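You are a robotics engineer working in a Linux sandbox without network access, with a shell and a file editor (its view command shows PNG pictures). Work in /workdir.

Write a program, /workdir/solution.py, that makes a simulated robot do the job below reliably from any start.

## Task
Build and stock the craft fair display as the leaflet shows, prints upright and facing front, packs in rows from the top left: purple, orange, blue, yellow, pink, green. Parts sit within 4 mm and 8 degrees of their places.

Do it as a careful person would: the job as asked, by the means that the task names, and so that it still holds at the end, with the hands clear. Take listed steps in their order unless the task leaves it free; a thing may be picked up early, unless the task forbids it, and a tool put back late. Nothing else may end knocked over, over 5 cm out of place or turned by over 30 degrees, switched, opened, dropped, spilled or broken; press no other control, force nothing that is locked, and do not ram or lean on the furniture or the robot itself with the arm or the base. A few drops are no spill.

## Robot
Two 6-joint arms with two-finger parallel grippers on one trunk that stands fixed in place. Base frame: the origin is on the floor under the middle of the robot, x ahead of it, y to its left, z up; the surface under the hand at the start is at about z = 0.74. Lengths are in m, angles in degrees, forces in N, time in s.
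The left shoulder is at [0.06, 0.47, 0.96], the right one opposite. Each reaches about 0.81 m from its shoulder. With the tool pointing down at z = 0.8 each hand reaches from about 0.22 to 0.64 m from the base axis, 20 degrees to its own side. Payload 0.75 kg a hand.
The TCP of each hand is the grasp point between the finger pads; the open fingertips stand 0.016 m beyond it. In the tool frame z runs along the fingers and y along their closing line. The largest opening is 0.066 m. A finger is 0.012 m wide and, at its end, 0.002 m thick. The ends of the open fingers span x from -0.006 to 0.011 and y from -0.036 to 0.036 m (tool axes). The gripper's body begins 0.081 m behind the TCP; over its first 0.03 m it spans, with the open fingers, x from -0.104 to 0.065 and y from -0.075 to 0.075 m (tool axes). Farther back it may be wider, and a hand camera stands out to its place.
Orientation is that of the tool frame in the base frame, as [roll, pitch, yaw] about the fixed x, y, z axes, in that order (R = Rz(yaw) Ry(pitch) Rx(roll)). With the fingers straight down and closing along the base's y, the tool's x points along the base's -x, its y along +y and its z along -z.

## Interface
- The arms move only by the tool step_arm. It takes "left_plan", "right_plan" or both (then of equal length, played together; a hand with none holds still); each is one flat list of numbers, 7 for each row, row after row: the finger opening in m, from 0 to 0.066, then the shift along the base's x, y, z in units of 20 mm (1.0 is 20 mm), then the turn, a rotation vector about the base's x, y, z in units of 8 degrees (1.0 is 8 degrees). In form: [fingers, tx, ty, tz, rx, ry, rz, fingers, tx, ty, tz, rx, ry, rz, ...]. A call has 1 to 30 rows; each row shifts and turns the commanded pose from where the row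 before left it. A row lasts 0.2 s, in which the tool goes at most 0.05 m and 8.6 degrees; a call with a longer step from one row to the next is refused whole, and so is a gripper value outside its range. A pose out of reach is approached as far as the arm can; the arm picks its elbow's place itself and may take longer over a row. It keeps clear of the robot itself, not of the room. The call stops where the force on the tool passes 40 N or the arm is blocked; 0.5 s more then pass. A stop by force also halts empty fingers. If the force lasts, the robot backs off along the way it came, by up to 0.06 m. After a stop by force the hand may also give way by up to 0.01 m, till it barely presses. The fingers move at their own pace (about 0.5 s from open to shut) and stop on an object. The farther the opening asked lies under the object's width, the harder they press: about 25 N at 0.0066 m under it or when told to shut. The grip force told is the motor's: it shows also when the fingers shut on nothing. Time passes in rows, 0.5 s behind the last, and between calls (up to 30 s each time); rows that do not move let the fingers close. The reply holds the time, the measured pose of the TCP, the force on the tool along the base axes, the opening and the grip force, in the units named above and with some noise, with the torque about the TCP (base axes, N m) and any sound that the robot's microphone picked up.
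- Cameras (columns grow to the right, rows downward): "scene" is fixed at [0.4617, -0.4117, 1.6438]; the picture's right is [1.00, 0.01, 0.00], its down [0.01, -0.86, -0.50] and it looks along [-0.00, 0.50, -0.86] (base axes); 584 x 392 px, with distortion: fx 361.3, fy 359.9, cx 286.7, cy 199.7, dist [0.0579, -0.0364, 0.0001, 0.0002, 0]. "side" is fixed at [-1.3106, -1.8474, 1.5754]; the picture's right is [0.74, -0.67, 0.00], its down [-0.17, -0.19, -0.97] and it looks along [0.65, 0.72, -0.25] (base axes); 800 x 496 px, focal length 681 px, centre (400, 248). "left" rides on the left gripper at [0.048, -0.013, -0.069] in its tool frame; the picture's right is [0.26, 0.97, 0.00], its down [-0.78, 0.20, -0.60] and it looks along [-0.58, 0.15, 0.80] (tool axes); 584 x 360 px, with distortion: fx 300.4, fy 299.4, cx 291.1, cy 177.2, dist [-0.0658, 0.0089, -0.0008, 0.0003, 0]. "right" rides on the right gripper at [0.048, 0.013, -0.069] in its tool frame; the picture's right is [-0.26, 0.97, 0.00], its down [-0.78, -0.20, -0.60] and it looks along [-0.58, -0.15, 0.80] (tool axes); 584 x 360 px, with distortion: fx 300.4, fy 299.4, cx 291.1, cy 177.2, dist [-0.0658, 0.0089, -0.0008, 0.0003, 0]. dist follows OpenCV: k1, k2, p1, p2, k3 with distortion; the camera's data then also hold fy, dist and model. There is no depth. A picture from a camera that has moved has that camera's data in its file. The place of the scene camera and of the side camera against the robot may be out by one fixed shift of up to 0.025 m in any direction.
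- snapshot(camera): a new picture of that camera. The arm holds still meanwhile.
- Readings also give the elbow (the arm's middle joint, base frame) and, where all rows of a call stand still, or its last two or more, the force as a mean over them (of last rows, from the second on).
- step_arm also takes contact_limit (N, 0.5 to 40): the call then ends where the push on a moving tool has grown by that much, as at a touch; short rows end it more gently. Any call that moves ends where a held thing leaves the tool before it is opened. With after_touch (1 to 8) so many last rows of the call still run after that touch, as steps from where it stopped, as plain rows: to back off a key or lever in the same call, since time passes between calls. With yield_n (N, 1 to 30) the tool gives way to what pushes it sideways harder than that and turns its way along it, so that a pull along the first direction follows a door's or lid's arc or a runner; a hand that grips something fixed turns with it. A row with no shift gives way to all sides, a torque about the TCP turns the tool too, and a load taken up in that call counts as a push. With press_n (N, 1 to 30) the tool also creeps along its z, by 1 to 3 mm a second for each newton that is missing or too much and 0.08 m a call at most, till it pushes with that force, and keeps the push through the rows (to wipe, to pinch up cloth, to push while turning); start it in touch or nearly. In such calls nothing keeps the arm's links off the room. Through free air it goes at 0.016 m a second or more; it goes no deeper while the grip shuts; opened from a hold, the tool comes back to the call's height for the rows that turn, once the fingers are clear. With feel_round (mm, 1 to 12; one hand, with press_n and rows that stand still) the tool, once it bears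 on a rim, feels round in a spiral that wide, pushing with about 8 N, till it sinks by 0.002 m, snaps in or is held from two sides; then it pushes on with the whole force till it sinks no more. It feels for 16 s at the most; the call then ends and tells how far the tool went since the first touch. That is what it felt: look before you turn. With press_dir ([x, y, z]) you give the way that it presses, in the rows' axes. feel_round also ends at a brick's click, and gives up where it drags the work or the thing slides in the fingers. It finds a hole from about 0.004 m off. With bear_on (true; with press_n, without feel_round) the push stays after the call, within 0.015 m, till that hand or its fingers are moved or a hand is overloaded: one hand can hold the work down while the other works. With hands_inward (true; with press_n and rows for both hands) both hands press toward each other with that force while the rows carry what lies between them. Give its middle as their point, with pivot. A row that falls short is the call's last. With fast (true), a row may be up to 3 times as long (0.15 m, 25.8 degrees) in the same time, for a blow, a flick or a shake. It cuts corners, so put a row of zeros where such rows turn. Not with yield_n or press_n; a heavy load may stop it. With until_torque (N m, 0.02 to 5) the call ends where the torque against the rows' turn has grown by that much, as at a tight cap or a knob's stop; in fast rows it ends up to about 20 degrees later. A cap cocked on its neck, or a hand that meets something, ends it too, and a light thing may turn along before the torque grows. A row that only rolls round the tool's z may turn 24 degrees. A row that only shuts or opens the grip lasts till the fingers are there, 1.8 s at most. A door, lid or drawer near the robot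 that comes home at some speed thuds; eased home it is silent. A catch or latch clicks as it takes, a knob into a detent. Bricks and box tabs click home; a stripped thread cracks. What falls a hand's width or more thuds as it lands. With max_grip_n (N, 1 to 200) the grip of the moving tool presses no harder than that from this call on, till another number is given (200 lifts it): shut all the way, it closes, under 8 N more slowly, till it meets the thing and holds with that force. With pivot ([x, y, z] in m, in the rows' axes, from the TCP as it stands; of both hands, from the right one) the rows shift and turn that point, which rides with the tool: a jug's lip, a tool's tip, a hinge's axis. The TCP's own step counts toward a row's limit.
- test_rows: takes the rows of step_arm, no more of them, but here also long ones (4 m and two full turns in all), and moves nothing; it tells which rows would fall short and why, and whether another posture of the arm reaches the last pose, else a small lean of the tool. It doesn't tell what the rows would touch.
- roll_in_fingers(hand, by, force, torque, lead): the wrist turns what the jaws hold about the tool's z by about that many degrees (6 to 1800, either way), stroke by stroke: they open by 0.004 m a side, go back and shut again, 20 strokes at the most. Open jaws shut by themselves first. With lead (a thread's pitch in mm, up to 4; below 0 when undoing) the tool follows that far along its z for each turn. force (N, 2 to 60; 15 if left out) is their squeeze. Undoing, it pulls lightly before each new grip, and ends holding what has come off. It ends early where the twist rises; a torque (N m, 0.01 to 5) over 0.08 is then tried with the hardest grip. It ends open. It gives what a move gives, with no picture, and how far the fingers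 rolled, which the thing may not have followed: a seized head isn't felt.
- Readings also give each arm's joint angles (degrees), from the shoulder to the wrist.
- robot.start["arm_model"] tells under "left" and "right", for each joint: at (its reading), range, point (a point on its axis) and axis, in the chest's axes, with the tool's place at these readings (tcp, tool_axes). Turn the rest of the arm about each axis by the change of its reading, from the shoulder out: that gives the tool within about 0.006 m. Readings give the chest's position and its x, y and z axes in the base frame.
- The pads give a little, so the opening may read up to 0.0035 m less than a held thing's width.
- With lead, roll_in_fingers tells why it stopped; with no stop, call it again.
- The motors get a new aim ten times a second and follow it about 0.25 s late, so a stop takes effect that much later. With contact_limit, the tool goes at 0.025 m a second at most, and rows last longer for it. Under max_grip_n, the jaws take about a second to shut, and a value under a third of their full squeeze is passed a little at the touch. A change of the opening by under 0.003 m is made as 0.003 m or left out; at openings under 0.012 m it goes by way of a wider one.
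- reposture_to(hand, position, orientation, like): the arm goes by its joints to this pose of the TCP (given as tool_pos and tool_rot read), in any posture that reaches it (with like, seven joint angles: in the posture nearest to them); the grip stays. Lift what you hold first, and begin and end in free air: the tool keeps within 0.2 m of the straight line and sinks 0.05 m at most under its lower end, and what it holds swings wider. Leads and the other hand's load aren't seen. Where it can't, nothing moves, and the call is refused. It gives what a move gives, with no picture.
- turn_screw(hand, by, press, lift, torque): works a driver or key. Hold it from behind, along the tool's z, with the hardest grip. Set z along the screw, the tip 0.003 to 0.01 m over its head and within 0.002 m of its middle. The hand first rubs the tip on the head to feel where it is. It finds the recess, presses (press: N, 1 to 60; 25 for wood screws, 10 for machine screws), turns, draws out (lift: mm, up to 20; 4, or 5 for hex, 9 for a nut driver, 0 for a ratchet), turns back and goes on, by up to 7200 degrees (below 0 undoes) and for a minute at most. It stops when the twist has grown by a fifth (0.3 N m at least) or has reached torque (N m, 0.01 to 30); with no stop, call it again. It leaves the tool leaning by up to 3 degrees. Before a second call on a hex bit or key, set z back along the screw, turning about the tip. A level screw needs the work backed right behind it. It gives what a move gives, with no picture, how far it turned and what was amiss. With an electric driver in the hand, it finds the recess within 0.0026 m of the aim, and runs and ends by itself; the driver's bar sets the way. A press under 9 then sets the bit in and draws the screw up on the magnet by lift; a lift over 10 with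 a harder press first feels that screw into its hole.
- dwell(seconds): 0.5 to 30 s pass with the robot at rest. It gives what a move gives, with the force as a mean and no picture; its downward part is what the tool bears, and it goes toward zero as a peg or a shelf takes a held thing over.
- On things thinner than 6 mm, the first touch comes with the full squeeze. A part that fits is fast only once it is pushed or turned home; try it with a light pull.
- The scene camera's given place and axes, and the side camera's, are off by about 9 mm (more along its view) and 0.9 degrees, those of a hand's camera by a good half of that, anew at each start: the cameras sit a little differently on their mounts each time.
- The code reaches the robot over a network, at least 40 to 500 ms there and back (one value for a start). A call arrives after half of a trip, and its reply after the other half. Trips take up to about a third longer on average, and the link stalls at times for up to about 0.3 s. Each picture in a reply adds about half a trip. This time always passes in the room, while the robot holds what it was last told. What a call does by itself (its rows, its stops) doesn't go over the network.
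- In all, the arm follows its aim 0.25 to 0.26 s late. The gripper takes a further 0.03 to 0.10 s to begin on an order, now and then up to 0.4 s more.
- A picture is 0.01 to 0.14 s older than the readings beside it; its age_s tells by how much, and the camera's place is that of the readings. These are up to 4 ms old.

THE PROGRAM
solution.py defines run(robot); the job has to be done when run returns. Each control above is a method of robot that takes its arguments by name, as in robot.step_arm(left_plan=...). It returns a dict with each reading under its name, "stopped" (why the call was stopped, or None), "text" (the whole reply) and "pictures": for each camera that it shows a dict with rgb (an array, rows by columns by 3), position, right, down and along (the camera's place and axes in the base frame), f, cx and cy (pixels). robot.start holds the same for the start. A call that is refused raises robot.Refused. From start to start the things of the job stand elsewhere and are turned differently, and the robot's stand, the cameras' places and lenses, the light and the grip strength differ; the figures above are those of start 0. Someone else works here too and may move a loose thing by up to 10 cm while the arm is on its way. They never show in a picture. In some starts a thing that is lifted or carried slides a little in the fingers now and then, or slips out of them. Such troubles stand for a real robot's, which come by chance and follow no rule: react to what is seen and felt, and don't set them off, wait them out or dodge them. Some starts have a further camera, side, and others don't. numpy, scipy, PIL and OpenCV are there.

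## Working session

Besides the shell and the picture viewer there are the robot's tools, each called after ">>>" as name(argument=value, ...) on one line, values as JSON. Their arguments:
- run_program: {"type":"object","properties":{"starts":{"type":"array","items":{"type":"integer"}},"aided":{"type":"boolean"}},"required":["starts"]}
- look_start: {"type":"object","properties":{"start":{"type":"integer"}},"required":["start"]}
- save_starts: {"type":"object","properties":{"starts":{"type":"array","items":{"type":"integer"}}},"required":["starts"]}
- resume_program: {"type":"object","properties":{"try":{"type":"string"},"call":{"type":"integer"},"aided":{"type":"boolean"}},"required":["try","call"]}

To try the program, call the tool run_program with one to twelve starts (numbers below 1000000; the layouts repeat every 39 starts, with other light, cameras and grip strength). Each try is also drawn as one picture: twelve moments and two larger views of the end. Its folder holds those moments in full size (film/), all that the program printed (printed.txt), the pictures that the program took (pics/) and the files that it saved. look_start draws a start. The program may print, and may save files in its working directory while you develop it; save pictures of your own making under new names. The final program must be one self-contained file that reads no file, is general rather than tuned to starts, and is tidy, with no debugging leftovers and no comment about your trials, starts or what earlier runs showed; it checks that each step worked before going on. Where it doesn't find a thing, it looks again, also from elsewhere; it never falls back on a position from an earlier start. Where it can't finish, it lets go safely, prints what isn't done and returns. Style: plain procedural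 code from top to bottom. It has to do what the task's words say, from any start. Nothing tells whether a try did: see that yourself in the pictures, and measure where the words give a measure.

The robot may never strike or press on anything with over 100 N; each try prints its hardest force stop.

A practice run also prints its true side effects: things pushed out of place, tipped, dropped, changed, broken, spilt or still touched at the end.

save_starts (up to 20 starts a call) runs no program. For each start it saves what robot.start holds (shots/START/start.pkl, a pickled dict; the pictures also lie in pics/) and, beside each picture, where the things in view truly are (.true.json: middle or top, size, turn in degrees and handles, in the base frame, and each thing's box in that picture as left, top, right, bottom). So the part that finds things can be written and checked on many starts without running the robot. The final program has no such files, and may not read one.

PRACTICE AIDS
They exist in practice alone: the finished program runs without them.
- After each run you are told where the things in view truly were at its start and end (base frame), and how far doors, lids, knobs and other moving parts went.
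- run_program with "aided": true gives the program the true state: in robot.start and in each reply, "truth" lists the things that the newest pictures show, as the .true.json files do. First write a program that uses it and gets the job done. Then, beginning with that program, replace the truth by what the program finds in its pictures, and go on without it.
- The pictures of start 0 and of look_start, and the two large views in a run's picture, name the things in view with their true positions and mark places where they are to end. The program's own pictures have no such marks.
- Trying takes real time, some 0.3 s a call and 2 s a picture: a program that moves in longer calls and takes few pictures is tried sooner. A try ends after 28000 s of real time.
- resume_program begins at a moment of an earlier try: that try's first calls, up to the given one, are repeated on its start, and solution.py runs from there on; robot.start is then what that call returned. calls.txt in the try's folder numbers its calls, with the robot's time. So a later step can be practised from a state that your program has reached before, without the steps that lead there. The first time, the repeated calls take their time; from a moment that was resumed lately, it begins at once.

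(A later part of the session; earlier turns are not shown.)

>>> run_program(starts=[117,112,124,125,126,127,128,129,130,131,132,133])

```text
start 117: the program ran to its end; ended at 727 s after 409 calls; force stops 0; side effects: none; picture: runs/030_start117/film.png
truly, at the start (base frame, m): stepped side middle [0.511, -0.099, 0.831], turned -90.0 degrees; stepped side middle [0.511, -0.147, 0.831], turned -90.0 degrees; slotted shelf middle [0.332, 0.396, 0.759], turned -97.0 degrees; slotted shelf middle [0.435, 0.418, 0.759], turned -90.0 degrees; slotted shelf middle [0.607, 0.356, 0.759], turned 90.0 degrees; navy sign middle [0.58, 0.416, 0.782], turned -90.0 degrees; pink sticker pack middle [0.57, -0.209, 0.781], turned -90.0 degrees; green sticker pack middle [0.38, -0.287, 0.781], turned -90.0 degrees; blue sticker pack middle [0.57, -0.287, 0.781], turned -90.0 degrees; yellow sticker pack middle [0.475, -0.209, 0.781], turned -90.0 degrees; purple sticker pack middle [0.38, -0.209, 0.781], turned -90.0 degrees; orange sticker pack middle [0.475, -0.287, 0.781], turned -90.0 degrees; price tag middle [0.365, 0.236, 0.78], turned -90.0 degrees; purple tester spray middle [0.307, 0.189, 0.799], turned -157.0 degrees; display board middle [0.465, 0.106, 0.752], turned -90.0 degrees; display base middle [0.495, 0.106, 0.755], turned -90.0 degrees
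truly, at the end (base frame, m): stepped side middle [0.496, 0.191, 0.831], turned -90.0 degrees; stepped side middle [0.496, 0.021, 0.831], turned -90.0 degrees; slotted shelf middle [0.486, 0.106, 0.804], turned -90.0 degrees; slotted shelf middle [0.448, 0.106, 0.78], turned -90.0 degrees; slotted shelf middle [0.523, 0.106, 0.828], turned -90.0 degrees; navy sign middle [0.555, 0.105, 0.908], turned -90.0 degrees; pink sticker pack middle [0.449, 0.145, 0.808], turned -90.0 degrees; green sticker pack middle [0.448, 0.067, 0.808], turned -90.0 degrees; blue sticker pack middle [0.486, 0.145, 0.832], turned -90.0 degrees; yellow sticker pack middle [0.487, 0.067, 0.832], turned -90.0 degrees; purple sticker pack middle [0.524, 0.145, 0.856], turned -90.0 degrees; orange sticker pack middle [0.523, 0.065, 0.856], turned -90.0 degrees; price tag middle [0.447, 0.248, 0.78], turned -90.0 degrees; purple tester spray middle [0.452, -0.044, 0.803], turned -90.0 degrees
The display is built and stocked.
sim 727 s, real 1379 s, cpu 154 s, from 09:35:45, calls 409, done 14

start 112: the program ran to its end; ended at 741 s after 389 calls; force stops 0; side effects: none; picture: runs/030_start112/film.png
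truly, at the start (base frame, m): stepped side middle [0.561, -0.149, 0.831], turned -90.0 degrees; stepped side middle [0.561, -0.197, 0.831], turned -90.0 degrees; slotted shelf middle [0.366, 0.433, 0.759], turned 67.0 degrees; slotted shelf middle [0.485, 0.368, 0.759], turned -90.0 degrees; slotted shelf middle [0.535, 0.42, 0.759], turned 93.0 degrees; navy sign middle [0.63, 0.366, 0.782], turned -90.0 degrees; pink sticker pack middle [0.62, -0.259, 0.781], turned -90.0 degrees; green sticker pack middle [0.43, -0.337, 0.781], turned -90.0 degrees; blue sticker pack middle [0.62, -0.337, 0.781], turned -90.0 degrees; yellow sticker pack middle [0.525, -0.259, 0.781], turned -90.0 degrees; purple sticker pack middle [0.43, -0.259, 0.781], turned -90.0 degrees; orange sticker pack middle [0.525, -0.337, 0.781], turned -90.0 degrees; price tag middle [0.415, 0.186, 0.78], turned -90.0 degrees; purple tester spray middle [0.472, -0.242, 0.799], turned -78.0 degrees; display board middle [0.515, 0.056, 0.752], turned -90.0 degrees; display base middle [0.545, 0.056, 0.755], turned -90.0 degrees
truly, at the end (base frame, m): stepped side middle [0.546, -0.029, 0.831], turned -90.0 degrees; stepped side middle [0.546, 0.141, 0.831], turned -90.0 degrees; slotted shelf middle [0.573, 0.056, 0.828], turned 90.0 degrees; slotted shelf middle [0.536, 0.057, 0.804], turned -90.0 degrees; slotted shelf middle [0.498, 0.055, 0.78], turned 90.0 degrees; navy sign middle [0.605, 0.056, 0.908], turned -90.0 degrees; pink sticker pack middle [0.498, 0.095, 0.808], turned -90.0 degrees; green sticker pack middle [0.497, 0.016, 0.808], turned -90.0 degrees; blue sticker pack middle [0.537, 0.096, 0.832], turned -90.0 degrees; yellow sticker pack middle [0.537, 0.017, 0.832],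 turned -90.0 degrees; purple sticker pack middle [0.574, 0.096, 0.856], turned -90.0 degrees; orange sticker pack middle [0.573, 0.015, 0.856], turned -90.0 degrees; price tag middle [0.497, 0.197, 0.78], turned -90.0 degrees; purple tester spray middle [0.502, -0.093, 0.803], turned -90.0 degrees
The display is built and stocked.
sim 741 s, real 1372 s, cpu 136 s, from 09:35:48, calls 389, done 14

start 124: the program ran to its end; ended at 720 s after 393 calls; force stops 0; side effects: none; picture: runs/030_start124/film.png
truly, at the start (base frame, m): stepped side middle [0.511, -0.099, 0.831], turned -90.0 degrees; stepped side middle [0.511, -0.147, 0.831], turned -90.0 degrees; slotted shelf middle [0.331, 0.266, 0.759], turned -85.0 degrees; slotted shelf middle [0.62, 0.452, 0.759], turned -88.0 degrees; slotted shelf middle [0.518, 0.479, 0.759], turned -93.0 degrees; navy sign middle [0.58, 0.416, 0.782], turned -90.0 degrees; pink sticker pack middle [0.57, -0.209, 0.781], turned -90.0 degrees; green sticker pack middle [0.38, -0.287, 0.781], turned -90.0 degrees; blue sticker pack middle [0.57, -0.287, 0.781], turned -90.0 degrees; yellow sticker pack middle [0.475, -0.209, 0.781], turned -90.0 degrees; purple sticker pack middle [0.38, -0.209, 0.781], turned -90.0 degrees; orange sticker pack middle [0.475, -0.287, 0.781], turned -90.0 degrees; price tag middle [0.365, 0.236, 0.78], turned -90.0 degrees; purple tester spray middle [0.309, -0.25, 0.799], turned 152.0 degrees; display base middle [0.495, 0.106, 0.755], turned -90.0 degrees; display board middle [0.465, 0.106, 0.752], turned -90.0 degrees
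truly, at the end (base frame, m): stepped side middle [0.496, 0.191, 0.831], turned -90.0 degrees; stepped side middle [0.496, 0.021, 0.831], turned -90.0 degrees; slotted shelf middle [0.485, 0.106, 0.804], turned -90.0 degrees; slotted shelf middle [0.524, 0.106, 0.828], turned 90.0 degrees; slotted shelf middle [0.448, 0.105, 0.78], turned -90.0 degrees; navy sign middle [0.556, 0.105, 0.908], turned -90.0 degrees; pink sticker pack middle [0.449, 0.145, 0.808], turned -90.0 degrees; green sticker pack middle [0.449, 0.066, 0.808], turned -90.0 degrees; blue sticker pack middle [0.486, 0.146, 0.832], turned -90.0 degrees; yellow sticker pack middle [0.486, 0.067, 0.832], turned -90.0 degrees; purple sticker pack middle [0.525, 0.146, 0.856], turned -90.0 degrees; orange sticker pack middle [0.525, 0.065, 0.856], turned -90.0 degrees; price tag middle [0.447, 0.247, 0.78], turned -90.0 degrees; purple tester spray middle [0.454, -0.043, 0.803], turned -90.0 degrees
The display is built and stocked.
sim 720 s, real 1329 s, cpu 135 s, from 09:34:39, calls 393, done 14

start 125: the program ran to its end; ended at 766 s after 392 calls; force stops 0; side effects: none; picture: runs/030_start125/film.png
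truly, at the start (base frame, m): stepped side middle [0.511, -0.149, 0.831], turned -90.0 degrees; stepped side middle [0.511, -0.197, 0.831], turned -90.0 degrees; slotted shelf middle [0.38, 0.37, 0.759], turned -88.0 degrees; slotted shelf middle [0.321, 0.362, 0.759], turned -91.0 degrees; slotted shelf middle [0.498, 0.353, 0.759], turned -57.0 degrees; navy sign middle [0.58, 0.366, 0.782], turned -90.0 degrees; pink sticker pack middle [0.57, -0.259, 0.781], turned -90.0 degrees; green sticker pack middle [0.38, -0.337, 0.781], turned -90.0 degrees; blue sticker pack middle [0.57, -0.337, 0.781], turned -90.0 degrees; yellow sticker pack middle [0.475, -0.259, 0.781], turned -90.0 degrees; purple sticker pack middle [0.38, -0.259, 0.781], turned -90.0 degrees; orange sticker pack middle [0.475, -0.337, 0.781], turned -90.0 degrees; price tag middle [0.365, 0.186, 0.78], turned -90.0 degrees; purple tester spray middle [0.325, -0.35, 0.799], turned 17.0 degrees; display base middle [0.495, 0.056, 0.755], turned -90.0 degrees; display board middle [0.465, 0.056, 0.752], turned -90.0 degrees
truly, at the end (base frame, m): stepped side middle [0.496, 0.141, 0.831], turned -90.0 degrees; stepped side middle [0.496, -0.029, 0.831], turned -90.0 degrees; slotted shelf middle [0.523, 0.056, 0.828], turned -90.0 degrees; slotted shelf middle [0.486, 0.057, 0.804], turned -90.0 degrees; slotted shelf middle [0.447, 0.056, 0.78], turned -90.0 degrees; navy sign middle [0.556, 0.055, 0.908], turned -90.0 degrees; pink sticker pack middle [0.448, 0.096, 0.808], turned -90.0 degrees; green sticker pack middle [0.447, 0.016, 0.808], turned -90.0 degrees; blue sticker pack middle [0.487, 0.096, 0.832], turned -90.0 degrees; yellow sticker pack middle [0.486, 0.017, 0.832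], turned -90.0 degrees; purple sticker pack middle [0.523, 0.096, 0.856], turned -90.0 degrees; orange sticker pack middle [0.524, 0.016, 0.856], turned -90.0 degrees; price tag middle [0.449, 0.196, 0.78], turned -90.0 degrees; purple tester spray middle [0.453, -0.093, 0.803], turned -90.0 degrees
The display is built and stocked.
sim 766 s, real 1419 s, cpu 142 s, from 09:35:46, calls 392, done 14

start 126: the program ran to its end; ended at 817 s after 427 calls; force stops 0; side effects: none; picture: runs/030_start126/film.png
truly, at the start (base frame, m): stepped side middle [0.511, -0.149, 0.831], turned -90.0 degrees; stepped side middle [0.511, -0.197, 0.831], turned -90.0 degrees; slotted shelf middle [0.337, 0.373, 0.759], turned 65.0 degrees; slotted shelf middle [0.426, 0.433, 0.759], turned 89.0 degrees; slotted shelf middle [0.648, 0.325, 0.75], turned 90.0 degrees; navy sign middle [0.58, 0.366, 0.782], turned -90.0 degrees; pink sticker pack middle [0.57, -0.259, 0.781], turned -90.0 degrees; green sticker pack middle [0.38, -0.337, 0.781], turned -90.0 degrees; blue sticker pack middle [0.57, -0.337, 0.781], turned -90.0 degrees; yellow sticker pack middle [0.475, -0.259, 0.781], turned -90.0 degrees; purple sticker pack middle [0.38, -0.259, 0.781], turned -90.0 degrees; orange sticker pack middle [0.475, -0.337, 0.781], turned -90.0 degrees; price tag middle [0.365, 0.186, 0.78], turned -90.0 degrees; purple tester spray middle [0.317, -0.276, 0.799], turned -115.0 degrees; display board middle [0.465, 0.056, 0.752], turned -90.0 degrees; display base middle [0.495, 0.056, 0.755], turned -90.0 degrees
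truly, at the end (base frame, m): stepped side middle [0.496, 0.141, 0.831], turned -90.0 degrees; stepped side middle [0.496, -0.029, 0.831], turned -90.0 degrees; slotted shelf middle [0.486, 0.057, 0.804], turned 90.0 degrees; slotted shelf middle [0.448, 0.057, 0.78], turned 90.0 degrees; slotted shelf middle [0.524, 0.055, 0.828], turned 90.0 degrees; navy sign middle [0.556, 0.055, 0.908], turned -90.0 degrees; pink sticker pack middle [0.449, 0.096, 0.808], turned -90.0 degrees; green sticker pack middle [0.449, 0.017, 0.808], turned -90.0 degrees; blue sticker pack middle [0.487, 0.096, 0.832], turned -90.0 degrees; yellow sticker pack middle [0.487, 0.017, 0.832], turned -90.0 degrees; purple sticker pack middle [0.525, 0.095, 0.856], turned -90.0 degrees; orange sticker pack middle [0.524, 0.015, 0.856], turned -90.0 degrees; price tag middle [0.448, 0.196, 0.78], turned -90.0 degrees; purple tester spray middle [0.453, -0.094, 0.803], turned -90.0 degrees
top shelf: the shelf 3 needs another grip
top shelf: the shelf 3 needs another grip
The display is built and stocked.
sim 817 s, real 1508 s, cpu 150 s, from 09:34:39, calls 427, done 14

start 127: the program ran to its end; ended at 673 s after 383 calls; force stops 0; side effects: none; picture: runs/030_start127/film.png
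truly, at the start (base frame, m): stepped side middle [0.511, -0.099, 0.831], turned -90.0 degrees; stepped side middle [0.511, -0.147, 0.831], turned -90.0 degrees; slotted shelf middle [0.311, 0.472, 0.759], turned -80.0 degrees; slotted shelf middle [0.435, 0.418, 0.759], turned -90.0 degrees; slotted shelf middle [0.49, 0.416, 0.759], turned -92.0 degrees; navy sign middle [0.58, 0.416, 0.782], turned -90.0 degrees; pink sticker pack middle [0.57, -0.209, 0.781], turned -90.0 degrees; green sticker pack middle [0.38, -0.287, 0.781], turned -90.0 degrees; blue sticker pack middle [0.57, -0.287, 0.781], turned -90.0 degrees; yellow sticker pack middle [0.475, -0.209, 0.781], turned -90.0 degrees; purple sticker pack middle [0.38, -0.209, 0.781], turned -90.0 degrees; orange sticker pack middle [0.475, -0.287, 0.781], turned -90.0 degrees; price tag middle [0.365, 0.236, 0.78], turned -90.0 degrees; purple tester spray middle [0.324, 0.078, 0.799], turned -134.0 degrees; display base middle [0.495, 0.106, 0.755], turned -90.0 degrees; display board middle [0.465, 0.106, 0.752], turned -90.0 degrees
truly, at the end (base frame, m): stepped side middle [0.496, 0.191, 0.831], turned -90.0 degrees; stepped side middle [0.496, 0.021, 0.831], turned -90.0 degrees; slotted shelf middle [0.524, 0.106, 0.828], turned -90.0 degrees; slotted shelf middle [0.486, 0.107, 0.804], turned -90.0 degrees; slotted shelf middle [0.447, 0.105, 0.78], turned -90.0 degrees; navy sign middle [0.556, 0.105, 0.908], turned -90.0 degrees; pink sticker pack middle [0.448, 0.144, 0.808], turned -90.0 degrees; green sticker pack middle [0.447, 0.066, 0.808], turned -90.0 degrees; blue sticker pack middle [0.486, 0.146, 0.832], turned -90.0 degrees; yellow sticker pack middle [0.487, 0.067, 0.832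], turned -90.0 degrees; purple sticker pack middle [0.524, 0.146, 0.856], turned -90.0 degrees; orange sticker pack middle [0.524, 0.067, 0.856], turned -90.0 degrees; price tag middle [0.448, 0.247, 0.78], turned -90.0 degrees; purple tester spray middle [0.452, -0.044, 0.803], turned -90.0 degrees
The display is built and stocked.
sim 672 s, real 1283 s, cpu 136 s, from 09:35:14, calls 383, done 14

start 128: the program ran to its end; ended at 729 s after 385 calls; force stops 0; side effects: none; picture: runs/030_start128/film.png
truly, at the start (base frame, m): stepped side middle [0.511, -0.149, 0.831], turned -90.0 degrees; stepped side middle [0.511, -0.197, 0.831], turned -90.0 degrees; slotted shelf middle [0.326, 0.423, 0.759], turned 55.0 degrees; slotted shelf middle [0.321, 0.138, 0.759], turned -81.0 degrees; slotted shelf middle [0.534, 0.429, 0.759], turned 88.0 degrees; navy sign middle [0.58, 0.366, 0.782], turned -90.0 degrees; pink sticker pack middle [0.57, -0.259, 0.781], turned -90.0 degrees; green sticker pack middle [0.38, -0.337, 0.781], turned -90.0 degrees; blue sticker pack middle [0.57, -0.337, 0.781], turned -90.0 degrees; yellow sticker pack middle [0.475, -0.259, 0.781], turned -90.0 degrees; purple sticker pack middle [0.38, -0.259, 0.781], turned -90.0 degrees; orange sticker pack middle [0.475, -0.337, 0.781], turned -90.0 degrees; price tag middle [0.365, 0.186, 0.78], turned -90.0 degrees; purple tester spray middle [0.324, -0.126, 0.799], turned -109.0 degrees; display board middle [0.465, 0.056, 0.752], turned -90.0 degrees; display base middle [0.495, 0.056, 0.755], turned -90.0 degrees
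truly, at the end (base frame, m): stepped side middle [0.496, -0.029, 0.831], turned -90.0 degrees; stepped side middle [0.495, 0.141, 0.831], turned -90.0 degrees; slotted shelf middle [0.448, 0.056, 0.78], turned 90.0 degrees; slotted shelf middle [0.486, 0.056, 0.804], turned 90.0 degrees; slotted shelf middle [0.524, 0.055, 0.828], turned 90.0 degrees; navy sign middle [0.555, 0.056, 0.908], turned -90.0 degrees; pink sticker pack middle [0.448, 0.095, 0.808], turned -90.0 degrees; green sticker pack middle [0.448, 0.016, 0.808], turned -90.0 degrees; blue sticker pack middle [0.486, 0.095, 0.832], turned -90.0 degrees; yellow sticker pack middle [0.486, 0.015, 0.832], turned -90.0 degrees; purple sticker pack middle [0.524, 0.094, 0.856], turned -90.0 degrees; orange sticker pack middle [0.524, 0.016, 0.856], turned -90.0 degrees; price tag middle [0.447, 0.197, 0.78], turned -90.0 degrees; purple tester spray middle [0.454, -0.093, 0.803], turned -90.0 degrees
The display is built and stocked.
sim 729 s, real 1335 s, cpu 138 s, from 09:35:12, calls 385, done 14

start 129: the program ran to its end; ended at 1142 s after 479 calls; force stops 0; side effects: none; picture: runs/030_start129/film.png
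truly, at the start (base frame, m): stepped side middle [0.511, -0.149, 0.831], turned -90.0 degrees; stepped side middle [0.511, -0.197, 0.831], turned -90.0 degrees; slotted shelf middle [0.544, 0.398, 0.759], turned -89.0 degrees; slotted shelf middle [0.435, 0.368, 0.759], turned -90.0 degrees; slotted shelf middle [0.333, 0.372, 0.759], turned -85.0 degrees; navy sign middle [0.58, 0.366, 0.782], turned -90.0 degrees; pink sticker pack middle [0.57, -0.259, 0.781], turned -90.0 degrees; green sticker pack middle [0.38, -0.337, 0.781], turned -90.0 degrees; blue sticker pack middle [0.57, -0.337, 0.781], turned -90.0 degrees; yellow sticker pack middle [0.475, -0.259, 0.781], turned -90.0 degrees; purple sticker pack middle [0.38, -0.259, 0.781], turned -90.0 degrees; orange sticker pack middle [0.475, -0.337, 0.781], turned -90.0 degrees; price tag middle [0.365, 0.186, 0.78], turned -90.0 degrees; purple tester spray middle [0.317, -0.329, 0.799], turned 50.0 degrees; display base middle [0.495, 0.056, 0.755], turned -90.0 degrees; display board middle [0.465, 0.056, 0.752], turned -90.0 degrees
truly, at the end (base frame, m): stepped side middle [0.496, 0.141, 0.831], turned -90.0 degrees; stepped side middle [0.496, -0.029, 0.831], turned -90.0 degrees; slotted shelf middle [0.485, 0.056, 0.804], turned -90.0 degrees; slotted shelf middle [0.448, 0.055, 0.78], turned -90.0 degrees; slotted shelf middle [0.524, 0.055, 0.828], turned 90.0 degrees; navy sign middle [0.555, 0.055, 0.908], turned -90.0 degrees; pink sticker pack middle [0.448, 0.095, 0.808], turned -90.0 degrees; green sticker pack middle [0.449, 0.016, 0.808], turned -90.0 degrees; blue sticker pack middle [0.486, 0.095, 0.832], turned -90.0 degrees; yellow sticker pack middle [0.484, 0.015, 0.832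], turned -90.0 degrees; purple sticker pack middle [0.524, 0.095, 0.856], turned -90.0 degrees; orange sticker pack middle [0.524, 0.014, 0.856], turned -90.0 degrees; price tag middle [0.447, 0.196, 0.78], turned -90.0 degrees; purple tester spray middle [0.453, -0.094, 0.803], turned -90.0 degrees
bottom shelf: the shelf 1 has slipped out
middle shelf: the shelf 1 needs another grip
top shelf: the grip on the shelf 1 has missed
top shelf: the shelf 1 needs another grip
top shelf: no way to take the part
top shelf: no way to take the part
The display is built and stocked.
sim 1142 s, real 2011 s, cpu 251 s, from 09:35:11, calls 479, done 14

start 130: the program ran to its end; ended at 798 s after 378 calls; force stops 0; side effects: none; picture: runs/030_start130/film.png
truly, at the start (base frame, m): stepped side middle [0.511, -0.149, 0.831], turned -90.0 degrees; stepped side middle [0.511, -0.197, 0.831], turned -90.0 degrees; slotted shelf middle [0.333, 0.375, 0.759], turned 60.0 degrees; slotted shelf middle [0.448, 0.379, 0.759], turned -91.0 degrees; slotted shelf middle [0.49, 0.366, 0.759], turned -92.0 degrees; navy sign middle [0.58, 0.366, 0.782], turned -90.0 degrees; pink sticker pack middle [0.57, -0.259, 0.781], turned -90.0 degrees; green sticker pack middle [0.38, -0.337, 0.781], turned -90.0 degrees; blue sticker pack middle [0.57, -0.337, 0.781], turned -90.0 degrees; yellow sticker pack middle [0.475, -0.259, 0.781], turned -90.0 degrees; purple sticker pack middle [0.38, -0.259, 0.781], turned -90.0 degrees; orange sticker pack middle [0.475, -0.337, 0.781], turned -90.0 degrees; price tag middle [0.365, 0.186, 0.78], turned -90.0 degrees; purple tester spray middle [0.615, -0.084, 0.799], turned -124.0 degrees; display board middle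 [0.465, 0.056, 0.752], turned -90.0 degrees; display base middle [0.495, 0.056, 0.755], turned -90.0 degrees
truly, at the end (base frame, m): stepped side middle [0.496, 0.141, 0.831], turned -90.0 degrees; stepped side middle [0.496, -0.029, 0.831], turned -90.0 degrees; slotted shelf middle [0.448, 0.056, 0.78], turned 90.0 degrees; slotted shelf middle [0.486, 0.056, 0.804], turned -90.0 degrees; slotted shelf middle [0.523, 0.056, 0.828], turned -90.0 degrees; navy sign middle [0.556, 0.056, 0.908], turned -90.0 degrees; pink sticker pack middle [0.449, 0.096, 0.808], turned -90.0 degrees; green sticker pack middle [0.448, 0.017, 0.808], turned -90.0 degrees; blue sticker pack middle [0.487, 0.095, 0.832], turned -90.0 degrees; yellow sticker pack middle [0.486, 0.017, 0.832], turned -90.0 degrees; purple sticker pack middle [0.524, 0.096, 0.856], turned -90.0 degrees; orange sticker pack middle [0.524, 0.017, 0.856], turned -90.0 degrees; price tag middle [0.448, 0.197, 0.78], turned -90.0 degrees; purple tester spray middle [0.453, -0.093, 0.803], turned -90.0 degrees
The display is built and stocked.
sim 798 s, real 1428 s, cpu 136 s, from 09:35:47, calls 378, done 14

start 131: the program ran to its end; ended at 747 s after 390 calls; force stops 0; side effects: none; picture: runs/030_start131/film.png
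truly, at the start (base frame, m): stepped side middle [0.511, -0.149, 0.831], turned -90.0 degrees; stepped side middle [0.511, -0.197, 0.831], turned -90.0 degrees; slotted shelf middle [0.38, 0.37, 0.759], turned -88.0 degrees; slotted shelf middle [0.325, 0.365, 0.759], turned -85.0 degrees; slotted shelf middle [0.49, 0.366, 0.759], turned -92.0 degrees; navy sign middle [0.58, 0.366, 0.782], turned -90.0 degrees; pink sticker pack middle [0.57, -0.259, 0.781], turned -90.0 degrees; green sticker pack middle [0.38, -0.337, 0.781], turned -90.0 degrees; blue sticker pack middle [0.57, -0.337, 0.781], turned -90.0 degrees; yellow sticker pack middle [0.475, -0.259, 0.781], turned -90.0 degrees; purple sticker pack middle [0.38, -0.259, 0.781], turned -90.0 degrees; orange sticker pack middle [0.475, -0.337, 0.781], turned -90.0 degrees; price tag middle [0.365, 0.186, 0.78], turned -90.0 degrees; purple tester spray middle [0.319, -0.351, 0.799], turned -158.0 degrees; display board middle [0.465, 0.056, 0.752], turned -90.0 degrees; display base middle [0.495, 0.056, 0.755], turned -90.0 degrees
truly, at the end (base frame, m): stepped side middle [0.496, 0.141, 0.831], turned -90.0 degrees; stepped side middle [0.496, -0.029, 0.831], turned -90.0 degrees; slotted shelf middle [0.486, 0.055, 0.804], turned -90.0 degrees; slotted shelf middle [0.524, 0.055, 0.828], turned 90.0 degrees; slotted shelf middle [0.448, 0.055, 0.78], turned -90.0 degrees; navy sign middle [0.556, 0.056, 0.908], turned -90.0 degrees; pink sticker pack middle [0.449, 0.094, 0.808], turned -90.0 degrees; green sticker pack middle [0.448, 0.015, 0.808], turned -90.0 degrees; blue sticker pack middle [0.487, 0.094, 0.832], turned -90.0 degrees; yellow sticker pack middle [0.486, 0.014, 0.832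], turned -89.0 degrees; purple sticker pack middle [0.524, 0.095, 0.856], turned -90.0 degrees; orange sticker pack middle [0.524, 0.014, 0.856], turned -90.0 degrees; price tag middle [0.447, 0.197, 0.78], turned -90.0 degrees; purple tester spray middle [0.454, -0.093, 0.803], turned -90.0 degrees
The display is built and stocked.
sim 747 s, real 1408 s, cpu 133 s, from 09:34:40, calls 390, done 14

start 132: the program ran to its end; ended at 1008 s after 438 calls; force stops 0; side effects: none; picture: runs/030_start132/film.png
truly, at the start (base frame, m): stepped side middle [0.561, -0.149, 0.831], turned -90.0 degrees; stepped side middle [0.561, -0.197, 0.831], turned -90.0 degrees; slotted shelf middle [0.43, 0.37, 0.759], turned -88.0 degrees; slotted shelf middle [0.485, 0.368, 0.759], turned -90.0 degrees; slotted shelf middle [0.54, 0.366, 0.759], turned -92.0 degrees; navy sign middle [0.63, 0.366, 0.782], turned -90.0 degrees; pink sticker pack middle [0.62, -0.259, 0.781], turned -90.0 degrees; green sticker pack middle [0.43, -0.337, 0.781], turned -90.0 degrees; blue sticker pack middle [0.62, -0.337, 0.781], turned -90.0 degrees; yellow sticker pack middle [0.525, -0.259, 0.781], turned -90.0 degrees; purple sticker pack middle [0.43, -0.259, 0.781], turned -90.0 degrees; orange sticker pack middle [0.525, -0.337, 0.781], turned -90.0 degrees; price tag middle [0.415, 0.186, 0.78], turned -90.0 degrees; purple tester spray middle [0.39, -0.09, 0.799], turned -62.0 degrees; display base middle [0.545, 0.056, 0.755], turned -90.0 degrees; display board middle [0.515, 0.056, 0.752], turned -90.0 degrees
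truly, at the end (base frame, m): stepped side middle [0.546, 0.141, 0.831], turned -90.0 degrees; stepped side middle [0.546, -0.029, 0.831], turned -90.0 degrees; slotted shelf middle [0.497, 0.055, 0.78], turned -90.0 degrees; slotted shelf middle [0.535, 0.055, 0.804], turned -90.0 degrees; slotted shelf middle [0.574, 0.056, 0.828], turned -90.0 degrees; navy sign middle [0.606, 0.055, 0.908], turned -90.0 degrees; pink sticker pack middle [0.497, 0.094, 0.808], turned -90.0 degrees; green sticker pack middle [0.496, 0.014, 0.808], turned -90.0 degrees; blue sticker pack middle [0.535, 0.095, 0.832], turned -90.0 degrees; yellow sticker pack middle [0.534, 0.015, 0.832], turned -90.0 degrees; purple sticker pack middle [0.574, 0.096, 0.856], turned -90.0 degrees; orange sticker pack middle [0.574, 0.015, 0.856], turned -90.0 degrees; price tag middle [0.497, 0.198, 0.78], turned -90.0 degrees; purple tester spray middle [0.504, -0.093, 0.803], turned -90.0 degrees
bottom shelf: the shelf 1 is not seen where it was
The display is built and stocked.
sim 1008 s, real 1815 s, cpu 186 s, from 09:35:15, calls 438, done 14

start 133: the program ran to its end; ended at 833 s after 404 calls; force stops 0; side effects: none; picture: runs/030_start133/film.png
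truly, at the start (base frame, m): stepped side middle [0.511, -0.149, 0.831], turned -90.0 degrees; stepped side middle [0.511, -0.197, 0.831], turned -90.0 degrees; slotted shelf middle [0.34, 0.365, 0.759], turned -77.0 degrees; slotted shelf middle [0.435, 0.368, 0.759], turned -90.0 degrees; slotted shelf middle [0.532, 0.424, 0.759], turned 102.0 degrees; navy sign middle [0.58, 0.366, 0.782], turned -90.0 degrees; pink sticker pack middle [0.57, -0.259, 0.781], turned -90.0 degrees; green sticker pack middle [0.38, -0.337, 0.781], turned -90.0 degrees; blue sticker pack middle [0.57, -0.337, 0.781], turned -90.0 degrees; yellow sticker pack middle [0.475, -0.259, 0.781], turned -90.0 degrees; purple sticker pack middle [0.38, -0.259, 0.781], turned -90.0 degrees; orange sticker pack middle [0.475, -0.337, 0.781], turned -90.0 degrees; price tag middle [0.365, 0.186, 0.78], turned -90.0 degrees; purple tester spray middle [0.32, 0.053, 0.799], turned 82.0 degrees; display board middle [0.465, 0.056, 0.752], turned -90.0 degrees; display base middle [0.495, 0.056, 0.755], turned -90.0 degrees
truly, at the end (base frame, m): stepped side middle [0.496, 0.141, 0.831], turned -90.0 degrees; stepped side middle [0.496, -0.029, 0.831], turned -90.0 degrees; slotted shelf middle [0.524, 0.056, 0.828], turned 90.0 degrees; slotted shelf middle [0.448, 0.057, 0.78], turned -90.0 degrees; slotted shelf middle [0.486, 0.056, 0.804], turned 90.0 degrees; navy sign middle [0.556, 0.057, 0.908], turned -90.0 degrees; pink sticker pack middle [0.448, 0.096, 0.808], turned -90.0 degrees; green sticker pack middle [0.448, 0.018, 0.808], turned -90.0 degrees; blue sticker pack middle [0.486, 0.095, 0.832], turned -90.0 degrees; yellow sticker pack middle [0.486, 0.016, 0.832],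 turned -90.0 degrees; purple sticker pack middle [0.524, 0.095, 0.856], turned -90.0 degrees; orange sticker pack middle [0.524, 0.016, 0.856], turned -90.0 degrees; price tag middle [0.447, 0.197, 0.78], turned -90.0 degrees; purple tester spray middle [0.453, -0.093, 0.803], turned -90.0 degrees
bottom shelf: the shelf 1 has slipped out
The display is built and stocked.
sim 833 s, real 1580 s, cpu 185 s, from 09:34:40, calls 404, done 14
```

```bash
cd /workdir; grep -v "  play\|look#" runs/030_start129/log.txt | awk '$1>100 && $1<800' | cut -c1-220 | head -150
```

```text
 100.4 PUT_IN left lean0 sink0 w6 p[10  0 67] a[-0.  0. -1.] c[-1.  0.  0.] to [ 0. 85.  3.] real 303
 106.3        side 1 held 0.79/150 at [-0.9 84.1 42.4  0.3  0.8 -0.1] moved [-0.1 -0.   0.1 -0.   0.5  0. ] slip [-0.2 -0.   0.4  0.2  0.3  0.1]
 117.7        side 1 held 0.82/68 at [ 1.  86.1  1.4 -0.4  0.2 -0.2] moved [ 0.7  1.1 -1.4 -0.2  0.5 -0.3] slip [-0.3 -0.1  0.5  0.3  1.   0.4]
 123.9        side 1 placed 0.90/163 at [ 0.6 85.3  2.6 -0.  -0.1  0.2] moved [-0.4 -0.9  1.3  0.4 -0.3  0.3]
 123.9 DO_JOB right side real 352
 123.9 PICK_UP side 2 right cost 3.6 lean0 sink0 w6 p[10  0 66] a[ 0.5   0.   -0.87] c[0.87 0.   0.5 ] real 353
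 131.8        side 2 stored 0.78/27 at [  15.  -253.     3.     0.1   -0.2   -0. ] moved [ 0.   0.  -0.   0.1 -0.2 -0. ]
 142.3 PUT_IN right lean0 sink0 w6 p[10  0 67] a[ 0.5   0.   -0.87] c[0.87 0.   0.5 ] to [  0. -85.   3.] real 374
 147.6        side 2 held 0.89/136 at [ -2.9 -83.5  41.3  -0.4   0.4   0.6] moved [ 0.3  0.3 -0.  -0.2 -0.1 -0.1] slip [-0.5 -0.   1.3 -0.2  0.1 -0.1]
 157.8        side 2 held 0.87/95 at [ -0.6 -85.5   4.4   0.3   0.4   0.1] moved [-0.5  0.1 -0.   0.3  0.6  0. ] slip [-0.7 -0.   1.4 -0.  -0.4 -0. ]
 163.9        side 2 placed 0.92/118 at [ -0.5 -85.2   3.    0.    0.1  -0. ] moved [ 0.1  0.3 -1.4 -0.2 -0.2 -0.1]
 163.9 DO_JOB bottom shelf real 420
 163.9 PICK_UP shelf 1 left cost 4.9 lean0 sink0 w20 p[ 0  0 15] a[ 0. -0. -1.] c[ 0.  1. -0.] real 429
 172.8        shelf 1 loose 1.00/184 at [-162.2  316.7    0.6    0.3    0.4    5. ] moved [ 0.   0.2 -0.2  0.4 -0.7 -0. ] [  0. -44. -44. -44.]
 172.8        shelf 2 loose 1.00/112 at [-60.3 312.3   0.    0.1  -0.3   0.2] moved [-0.7 -0.  -0.1  0.6  1.4  0.1]
 181.8 PUT_IN left lean0 sink0 w20 p[ 0 -1 15] a[ 0. -0. -1.] c[ 0.  1. -0.] to [-48.   0.  21.] real 449
 190.1   STOPPED stopped in row 30 (left hand): the held thing left the tool; the commanded pose is now the measured one
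 190.1 SETBACK in put_in the shelf 1 has slipped out
 190.1 SETBACK in do_job the shelf 1 has slipped out
 190.1 GET_CLEAR  real 459
 190.1 TAKE_STOCK
 200.2 LOOK_ROUND shelf 1 real 482
 238.5   stock 37s []
 238.5         shelf 1 loose [-168.5  315.7    0.2] [0.1 0.  3.8]
 238.5         shelf 2 loose [-59.9 312.1   0.2] [-0.2  0.1  0.1]
 238.5         shelf 3 loose [ 49.1 342.   -0. ] [-0.3 -0.   1.1]
 238.5         spray loose [-183.3 -391.3   -1. ] [ 0.1  0.2 50. ]
 238.5 DO_JOB bottom shelf real 620
 238.5 PICK_UP shelf 2 left cost 4.9 lean0 sink0 w20 p[ 0  0 15] a[ 0. -0. -1.] c[ 0.  1. -0.] real 625
 272.7        shelf 2 loose 1.00/120 at [-59.7 312.9   0.7   0.3  -0.7   0. ] moved [ 0.3  0.8  0.5  0.2 -0.5 -0. ] [  0. -44. -44. -44.]
 272.7        shelf 1 loose 0.73/83 at [-168.6  315.9   -0.5    0.2    0.3    3.6] moved [-0.1  0.2 -0.7  0.2  0.2 -0.3]
 272.7        shelf 3 loose 1.00/125 at [ 49.  342.5   0.   -0.2  -0.3   0.8] moved [-0.1  0.5  0.  -0.2 -0.  -0.2]
 283.4 PUT_IN left lean0 sink0 w20 p[ 0  0 14] a[ 0. -0. -1.] c[ 0.  1. -0.] to [-48.   0.  21.] real 664
 293.1        shelf 2 held 0.94/333 at [-60.8  -1.   63.5  -0.5   0.4  -0.5] moved [ 0.3  0.2 -1.6 -0.4  0.6  0. ] slip [-0.6  0.   0.5  0.5 -0.3  0. ] [  0. -71. -71. -71.]
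 293.1        side 1 placed 0.90/10 at [ 0.6 85.3  2.6 -0.  -0.1  0.2] moved [0. 0. 0. 0. 0. 0.]
 293.1        side 2 placed 0.82/56 at [ -0.3 -84.7   2.8  -0.1  -0.    0.1] moved [ 0.1  0.5 -0.2 -0.1 -0.1  0.1]
 305.9        shelf 2 held 0.99/313 at [-48.3   0.7  20.8  -0.1  -0.   -0.1] moved [ 0.   0.1 -0.3 -0.  -0.1 -0.1] slip [-0.6  0.   0.5  0.5 -0.3  0. ] [  0. -90. -90. -90.]
 305.9        side 1 placed 0.86/14 at [-0.1 85.7  2.7 -0.6 -0.3 -0.3] moved [-0.7  0.4  0.1 -0.6 -0.2 -0.5]
 305.9        side 2 placed 0.81/85 at [ -0.6 -84.4   2.9   0.1  -0.1  -0.2] moved [-0.3  0.3  0.1  0.2 -0.1 -0.3]
 312.2        shelf 2 placed 0.99/361 at [-48.1   0.5  20.7  -0.    0.1   0. ] moved [ 0.2 -0.2 -0.1  0.   0.1  0.1] [   0. -103. -103. -103.]
 312.2        side 1 placed 0.89/18 at [-0.2 85.8  2.8 -0.4 -0.3 -0.3] moved [-0.1  0.1  0.1  0.2  0.  -0. ]
 312.2        side 2 placed 0.80/96 at [ -0.4 -84.4   2.8  -0.    0.   -0.2] moved [ 0.2  0.  -0.  -0.1  0.2  0. ]
 312.2 DO_JOB middle shelf real 712
 312.2 PICK_UP shelf 1 left cost 7.3 lean0 sink0 w20 p[ 0  0 15] a[ 0.   -0.26 -0.97] c[ 0.   -0.97  0.26] real 715
 325.4        shelf 1 loose 1.00/50 at [-167.6  252.4   19.7    1.6 -179.     8.3] moved [  -3.1  -63.4   20.4   -4.  -179.1    8.6] [ -9. -31.  -4. -19.]
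 325.4 SETBACK in pick_up the shelf 1 needs another grip
 325.4 SETBACK in do_job the shelf 1 needs another grip
 325.4 GET_CLEAR  real 726
 325.4 TAKE_STOCK
 338.0   stock 7s []
 338.0         shelf 1 loose [-167.6  252.4   19.7] [-179.2   -5.3    1.1]
 338.0         shelf 3 loose [ 49.1 341.7   0.3] [-0.7  0.2  1.1]
 338.0         spray loose [-183.1 -391.1   -0.4] [ 0.  -0.1 49.5]
 338.0 DO_JOB middle shelf real 749
 338.0 PICK_UP shelf 3 left cost 13.7 lean-16 sink0 w20 p[ 0 12 19] a[ 0. -0. -1.] c[ 0. -1.  0.] real 751
 349.8        shelf 3 loose 0.88/162 at [ 48.8 341.7   0.6  -0.3   0.    0.9] moved [-0.3  0.   0.3 -0.5  0.7 -0.1] [  0. -44. -44. -44.]
 358.8 PUT_IN left lean0 sink0 w20 p[ 0 13 20] a[ 0. -0. -1.] c[ 0. -1.  0.] to [-10.   0.  45.] real 766
 358.8   SHORT left 1.2
 368.8        shelf 3 held 0.89/312 at [-23.8   3.2  88.    0.6   3.    0.3] moved [-1.3  1.2 -1.5  0.4  3.4 -0.1] slip [ 0.2  0.1  2.7 -3.4 -0.7  0.1] [  0. -71. -71. -71.]
 368.8        side 1 placed 0.83/60 at [-0.6 85.8  2.7 -0.2 -0.1 -0.3] moved [-0.4  0.1 -0.   0.2  0.2  0.1]
 368.8        side 2 placed 0.95/58 at [ -0.3 -84.2   2.8   0.    0.1  -0.1] moved [0.1 0.1 0.  0.  0.1 0.1]
 394.0        shelf 3 held 1.00/283 at [-10.7   1.2  44.9  -0.1   0.4  -0. ] moved [-0.2  0.4  0.   0.   0.5  0. ] slip [ 0.3  0.1  2.7 -4.  -0.8  0.1] [  0. -90. -90. -90.]
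 394.0        side 1 placed 0.78/27 at [-0.2 85.7  2.6  0.   0.1 -0.2] moved [ 0.4 -0.1 -0.2  0.2  0.3  0. ]
 394.0        side 2 placed 0.85/66 at [ -0.2 -84.4   2.7   0.1   0.    0. ] moved [ 0.2 -0.2 -0.1  0.1 -0.1  0.1]
 401.1        shelf 3 placed 1.00/322 at [-10.3   1.   45.   -0.1  -0.2  -0.1] moved [ 0.4 -0.2  0.  -0.  -0.6 -0. ] [   0. -103. -103. -103.]
 401.1        side 1 placed 0.65/54 at [-0.2 85.5  2.7 -0.   0.2  0.1] moved [ 0.  -0.3  0.2 -0.1  0.   0.3]
 401.1        side 2 placed 0.89/62 at [ -0.1 -84.5   2.7   0.    0.   -0. ] moved [ 0.1 -0.1 -0.  -0.1 -0.  -0. ]
 401.1 DO_JOB top shelf real 836
 401.1 PICK_UP shelf 1 left cost 23.5 lean0 sink0 w20 p[  0 -12   4] a[0. 0. 1.] c[0. 1. 0.] real 836
 411.9        shelf 1 loose 0.89/62 at [-172.9  250.7   18.1    0.9 -179.3   -3.4] moved [ 5.3 -1.4  1.9 -7.5 -0.2  0.4] [-30. -31.  -3. -44.]
 421.1 SETBACK in pick_up the grip on the shelf 1 has missed
 421.1 SETBACK in do_job the grip on the shelf 1 has missed
 421.1 GET_CLEAR  real 855
 424.9 TAKE_STOCK
 429.2        REFUTED shelf 1 loose 0.37/30
 434.3   stock 6s []
 434.3         shelf 1 loose [-172.9  250.7   18.1] [-179.4    2.2    0.6]
 434.3         spray loose [-182.9 -390.7   -0.2] [-0.1  0.1 49.3]
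 434.3 DO_JOB top shelf real 878
 434.3 PICK_UP shelf 1 left cost 24.5 lean0 sink0 w20 p[ 0 12  4] a[0. 0. 1.] c[0. 1. 0.] real 879
 444.9        shelf 1 loose 0.86/77 at [-172.   251.    12.7   -0.1 -176.5    0.9] moved [-0.9  0.   5.3  2.8  2.8  0.7] [-55. -61.  -2. -71.]
 444.9 SETBACK in pick_up the shelf 1 needs another grip
 444.9 SETBACK in do_job the shelf 1 needs another grip
 444.9 GET_CLEAR  real 888
 444.9 TAKE_STOCK
 461.8   stock 10s []
 461.8         shelf 1 loose [-167.8  315.5   12.5] [-179.4    0.1   -0.1]
 461.8         spray loose [-183.  -391.4   -0.2] [ 0.  -0.1 50.3]
 461.8 DO_JOB top shelf real 920
 461.8 SETBACK in do_job no way to take the part
 461.8 GET_CLEAR  real 922
 461.8 TAKE_STOCK
 484.7   stock 10s []
 484.7         shelf 1 loose [-168.9  316.2   10.5] [179.9   1.2  -0.5]
 484.7         spray loose [-183.1 -390.7   -0.1] [ 0.1  0.3 50. ]
 484.7 DO_JOB top shelf real 961
 484.7 SETBACK in do_job no way to take the part
 484.7 GET_CLEAR  real 961
 484.7 TAKE_STOCK
 501.9 LOOK_ROUND shelf 1 real 985
 544.3   stock 33s []
 544.3         shelf 1 loose [-98.9 314.    0.1] [-0.1  0.  -0.8]
 544.3         spray loose [-183.7 -391.    -1.2] [ 0.2  0.2 50.3]
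 544.3 DO_JOB top shelf real 1079
 544.3 PICK_UP shelf 1 left cost 9.2 lean0 sink0 w20 p[  0 -13  15] a[ 0.    0.26 -0.97] c[0.   0.97 0.26] real 1080
 575.9        shelf 1 loose 0.99/189 at [-99.1 314.2   0.5   0.4   0.4  -0.8] moved [-0.2  0.3  0.4  0.3  0.5  0.1] [  0. -44. -44. -44.]
 584.7 PUT_IN left lean0 sink0 w20 p[  0 -13  16] a[ 0.    0.26 -0.97] c[0.   0.97 0.26] to [28.  0. 69.] real 1112
 584.7   SHORT left 3.0
 601.2        shelf 1 held 0.83/257 at [  12.8   -1.7  114.1    0.4   -0.  -179.9] moved [ 0.1  0.4 -0.8 -0.3 -0.1 -0.1] slip [ 0.5 -0.   1.2 -0.1 -0.2  0.1] [  0. -71. -71. -71.]
 601.2        side 1 placed 0.77/44 at [-0.1 85.2  2.9  0.3 -0.1 -0.3] moved [ 0.1 -0.2  0.2  0.4 -0.2 -0.5]
 601.2        side 2 placed 0.87/99 at [ -0.1 -85.    3.    0.2  -0.1   0.1] moved [-0.1 -0.5  0.2  0.2 -0.1  0.1]
 616.2        shelf 1 held 0.96/250 at [  28.6   -2.8   69.2    1.1    0.1 -180. ] moved [ 0.1 -0.4 -0.3 -0.6  0.2 -0.1] slip [ 0.6 -0.   1.4 -0.  -0.9  0.2] [  0. -90. -90. -90.]
 616.2        side 1 placed 0.83/48 at [-0.5 85.   2.8  1.4  0.5 -0.5] moved [-0.4 -0.2 -0.2  1.1  0.5 -0.2]
 616.2        side 2 placed 0.94/94 at [ -0.2 -84.9   3.1   2.2   0.   -0. ] moved [-0.   0.1  0.1  2.   0.1 -0.1]
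 623.8        shelf 1 placed 0.95/254 at [28.  -1.  69.1  0.   1.1  0. ] moved [-0.6  1.7 -0.  -0.   1.8  0. ] [   0. -103. -103. -103.]
 623.8        side 1 placed 0.90/100 at [-0.1 84.9  2.9 -0.1 -0.  -0.4] moved [ 0.4 -0.1  0.1 -1.5 -0.5  0.1]
 623.8        side 2 placed 0.92/103 at [ -0.1 -85.2   2.9   0.1  -0.1   0. ] moved [ 0.1 -0.3 -0.1 -2.1 -0.1  0.1]
 623.8 DO_JOB sign real 1178
 623.8 PICK_UP sign left cost 3.5 lean0 sink0 w4 p[ 0  0 40] a[ 0.   -0.71 -0.71] c[ 0.   -0.71  0.71] real 1178
 632.1        sign stored 0.99/87 at [ 85.1 309.8   1.9   0.    0.   -0. ] moved [-0.1 -0.1 -0.  -0.4  0.2 -0.3]
 641.4 PUT_IN left lean0 sink0 w4 p[ 0 -1 40] a[ 0.   -0.71 -0.71] c[ 0.   -0.71  0.71] to [ 60.   0. 128.] real 1198
 647.7        sign held 0.91/110 at [ 63.5   3.2 193.9  -0.3  -0.7  -0.1] moved [ 0.1  1.5 -0.1 -0.2 -0.2  0. ] slip [-2.1 -0.1 -1.6  0.2  0.   0.1]
 647.7        side 1 placed 0.96/53 at [-0.3 84.9  3.   0.1  0.1 -0.5] moved [-0.2 -0.   0.1  0.2  0.1 -0.1]
 647.7        side 2 placed 0.87/141 at [ -0.1 -84.8   3.    0.   -0.    0. ] moved [-0.   0.4  0.1 -0.1  0.  -0. ]
 662.3        sign held 0.91/108 at [ 59.8  -0.6 127.9   0.1  -0.2   0.2] moved [-0.5 -0.7 -0.7  0.2 -0.  -0.1] slip [-2.  -0.  -0.8  0.1 -0.3  0.2]
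 662.3        side 1 placed 0.92/24 at [-0.6 85.   3.  -0.1  0.2 -0.6] moved [-0.3  0.1  0.  -0.2  0.1 -0. ]
 662.3        side 2 placed 0.91/127 at [  0.1 -84.7   3.    0.4  -0.1   0. ] moved [ 0.1  0.1 -0.   0.4 -0.1  0. ]
 669.3        sign placed 0.95/181 at [ 59.9  -0.5 127.9   0.   -0.1   0.1] moved [ 0.1  0.  -0.  -0.1  0.1 -0.1]
 669.3        side 1 placed 0.97/35 at [-0.5 85.   3.1 -0.2  0.2 -0.5] moved [ 0.1  0.   0.  -0.1  0.   0. ]
 669.3        side 2 placed 0.89/121 at [  0.  -84.7   3.    0.2  -0.1  -0.1] moved [-0.   0.1  0.  -0.3 -0.  -0.1]
 669.3 DO_JOB purple pack real 1249
 669.3 PICK_UP pack 1 right cost 13.1 lean0 sink0 w4 p[ 0 10 53] a[ 0.    0.26 -0.97] c[ 0.   -0.97 -0.26] real 1250
 675.5        pack 1 stored 0.98/48 at [-115.  -315.1    2.     0.2   -0.2   -0.1] moved [ 0.  -0.1 -0.   0.2 -0.2 -0.1]
 675.5        spray loose 0.00/0 at [-183.7 -391.    -1.2    0.1    0.3   50.3] moved [0. 0. 0. 0. 0. 0.]
 684.7 HAND_OVER lean0 sink0 w60 p[ 0  0 54] a[1. 0. 0.] c[-0.  0.  1.] at [ -52. -134.  152.   12.    5.  -31.] real 1268
 697.3        pack 1 held 0.95/350 at [ -53.1 -132.8  153.7   11.3    4.9  -31.6] moved [-0.3  0.1  0.1 -0.3 -0.1 -0.1] slip [-0.2  0.2  0.1  0.2  0.3  0.1]
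 712.1 PUT_IN left lean0 sink0 w60 p[ 0  0 55] a[1. 0. 0.] c[-0.  0.  1.] to [28. 40. 77.] real 1307
 712.1   SHORT left 1.2
 716.5        pack 1 held 0.97/469 at [ 20.3  40.5 133.3  -0.2  -0.2   0.5] moved [ 0.6  0.4  1.1 -0.2 -0.   0.4] slip [-1.4  0.   0.5  0.3 -0.1 -0.3]
 716.5        shelf 1 placed 1.00/324 at [28.4 -0.4 69.2 -0.1 -0.5 -0. ] moved [ 0.4  0.6  0.1 -0.2 -1.7 -0.1]
 727.7        pack 1 held 0.98/321 at [29.3 39.2 76.7  0.1 -0.1 -0. ] moved [0.6 0.8 0.1 0.1 0.2 0.1] slip [-1.5  0.   0.6  0.4 -0.4 -0.2]
 727.7        shelf 1 placed 0.97/236 at [28.6 -0.4 69.   0.2 -0.8  0.3] moved [ 0.2  0.1 -0.2  0.3 -0.3  0.3]
 734.0        pack 1 placed 0.99/344 at [29.4 39.6 77.  -0.1 -0.2 -0.3] moved [ 0.1  0.4  0.2 -0.1 -0.1 -0.3]
 734.0        shelf 1 placed 0.98/248 at [28.8  0.1 68.9  0.1 -0.8  0.1] moved [ 0.2  0.5 -0.1 -0.2 -0.  -0.2]
 734.0 DO_JOB orange pack real 1356
 734.0 PICK_UP pack 4 right cost 13.3 lean0 sink0 w4 p[ 0 10 53] a[ 0.    0.26 -0.97] c[0.   0.97 0.26] real 1356
 743.1        pack 4 stored 0.98/47 at [ -20.2 -393.1    2.    -0.     0.3   -0. ] moved [-0.2 -0.1 -0.  -0.   0.3 -0. ]
 743.1        spray loose 0.94/71 at [-184.3 -390.9   -0.9    0.4    0.    50.4] moved [-0.3  0.5  0.3  0.2 -0.3  0.2]
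 752.6 HAND_OVER lean0 sink0 w60 p[ 0  0 54] a[1. 0. 0.] c[-0.  0.  1.] at [ -41. -122.  153.    2.   -5.  -15.] real 1381
 758.1        pack 4 held 0.99/315 at [ -45.9 -123.4  153.     2.    -4.1  -14.6] moved [-0.2  0.  -0.1 -0.  -0.  -0.1] slip [ 0.   0.1 -1.7 -0.1  0.1  0. ]
```

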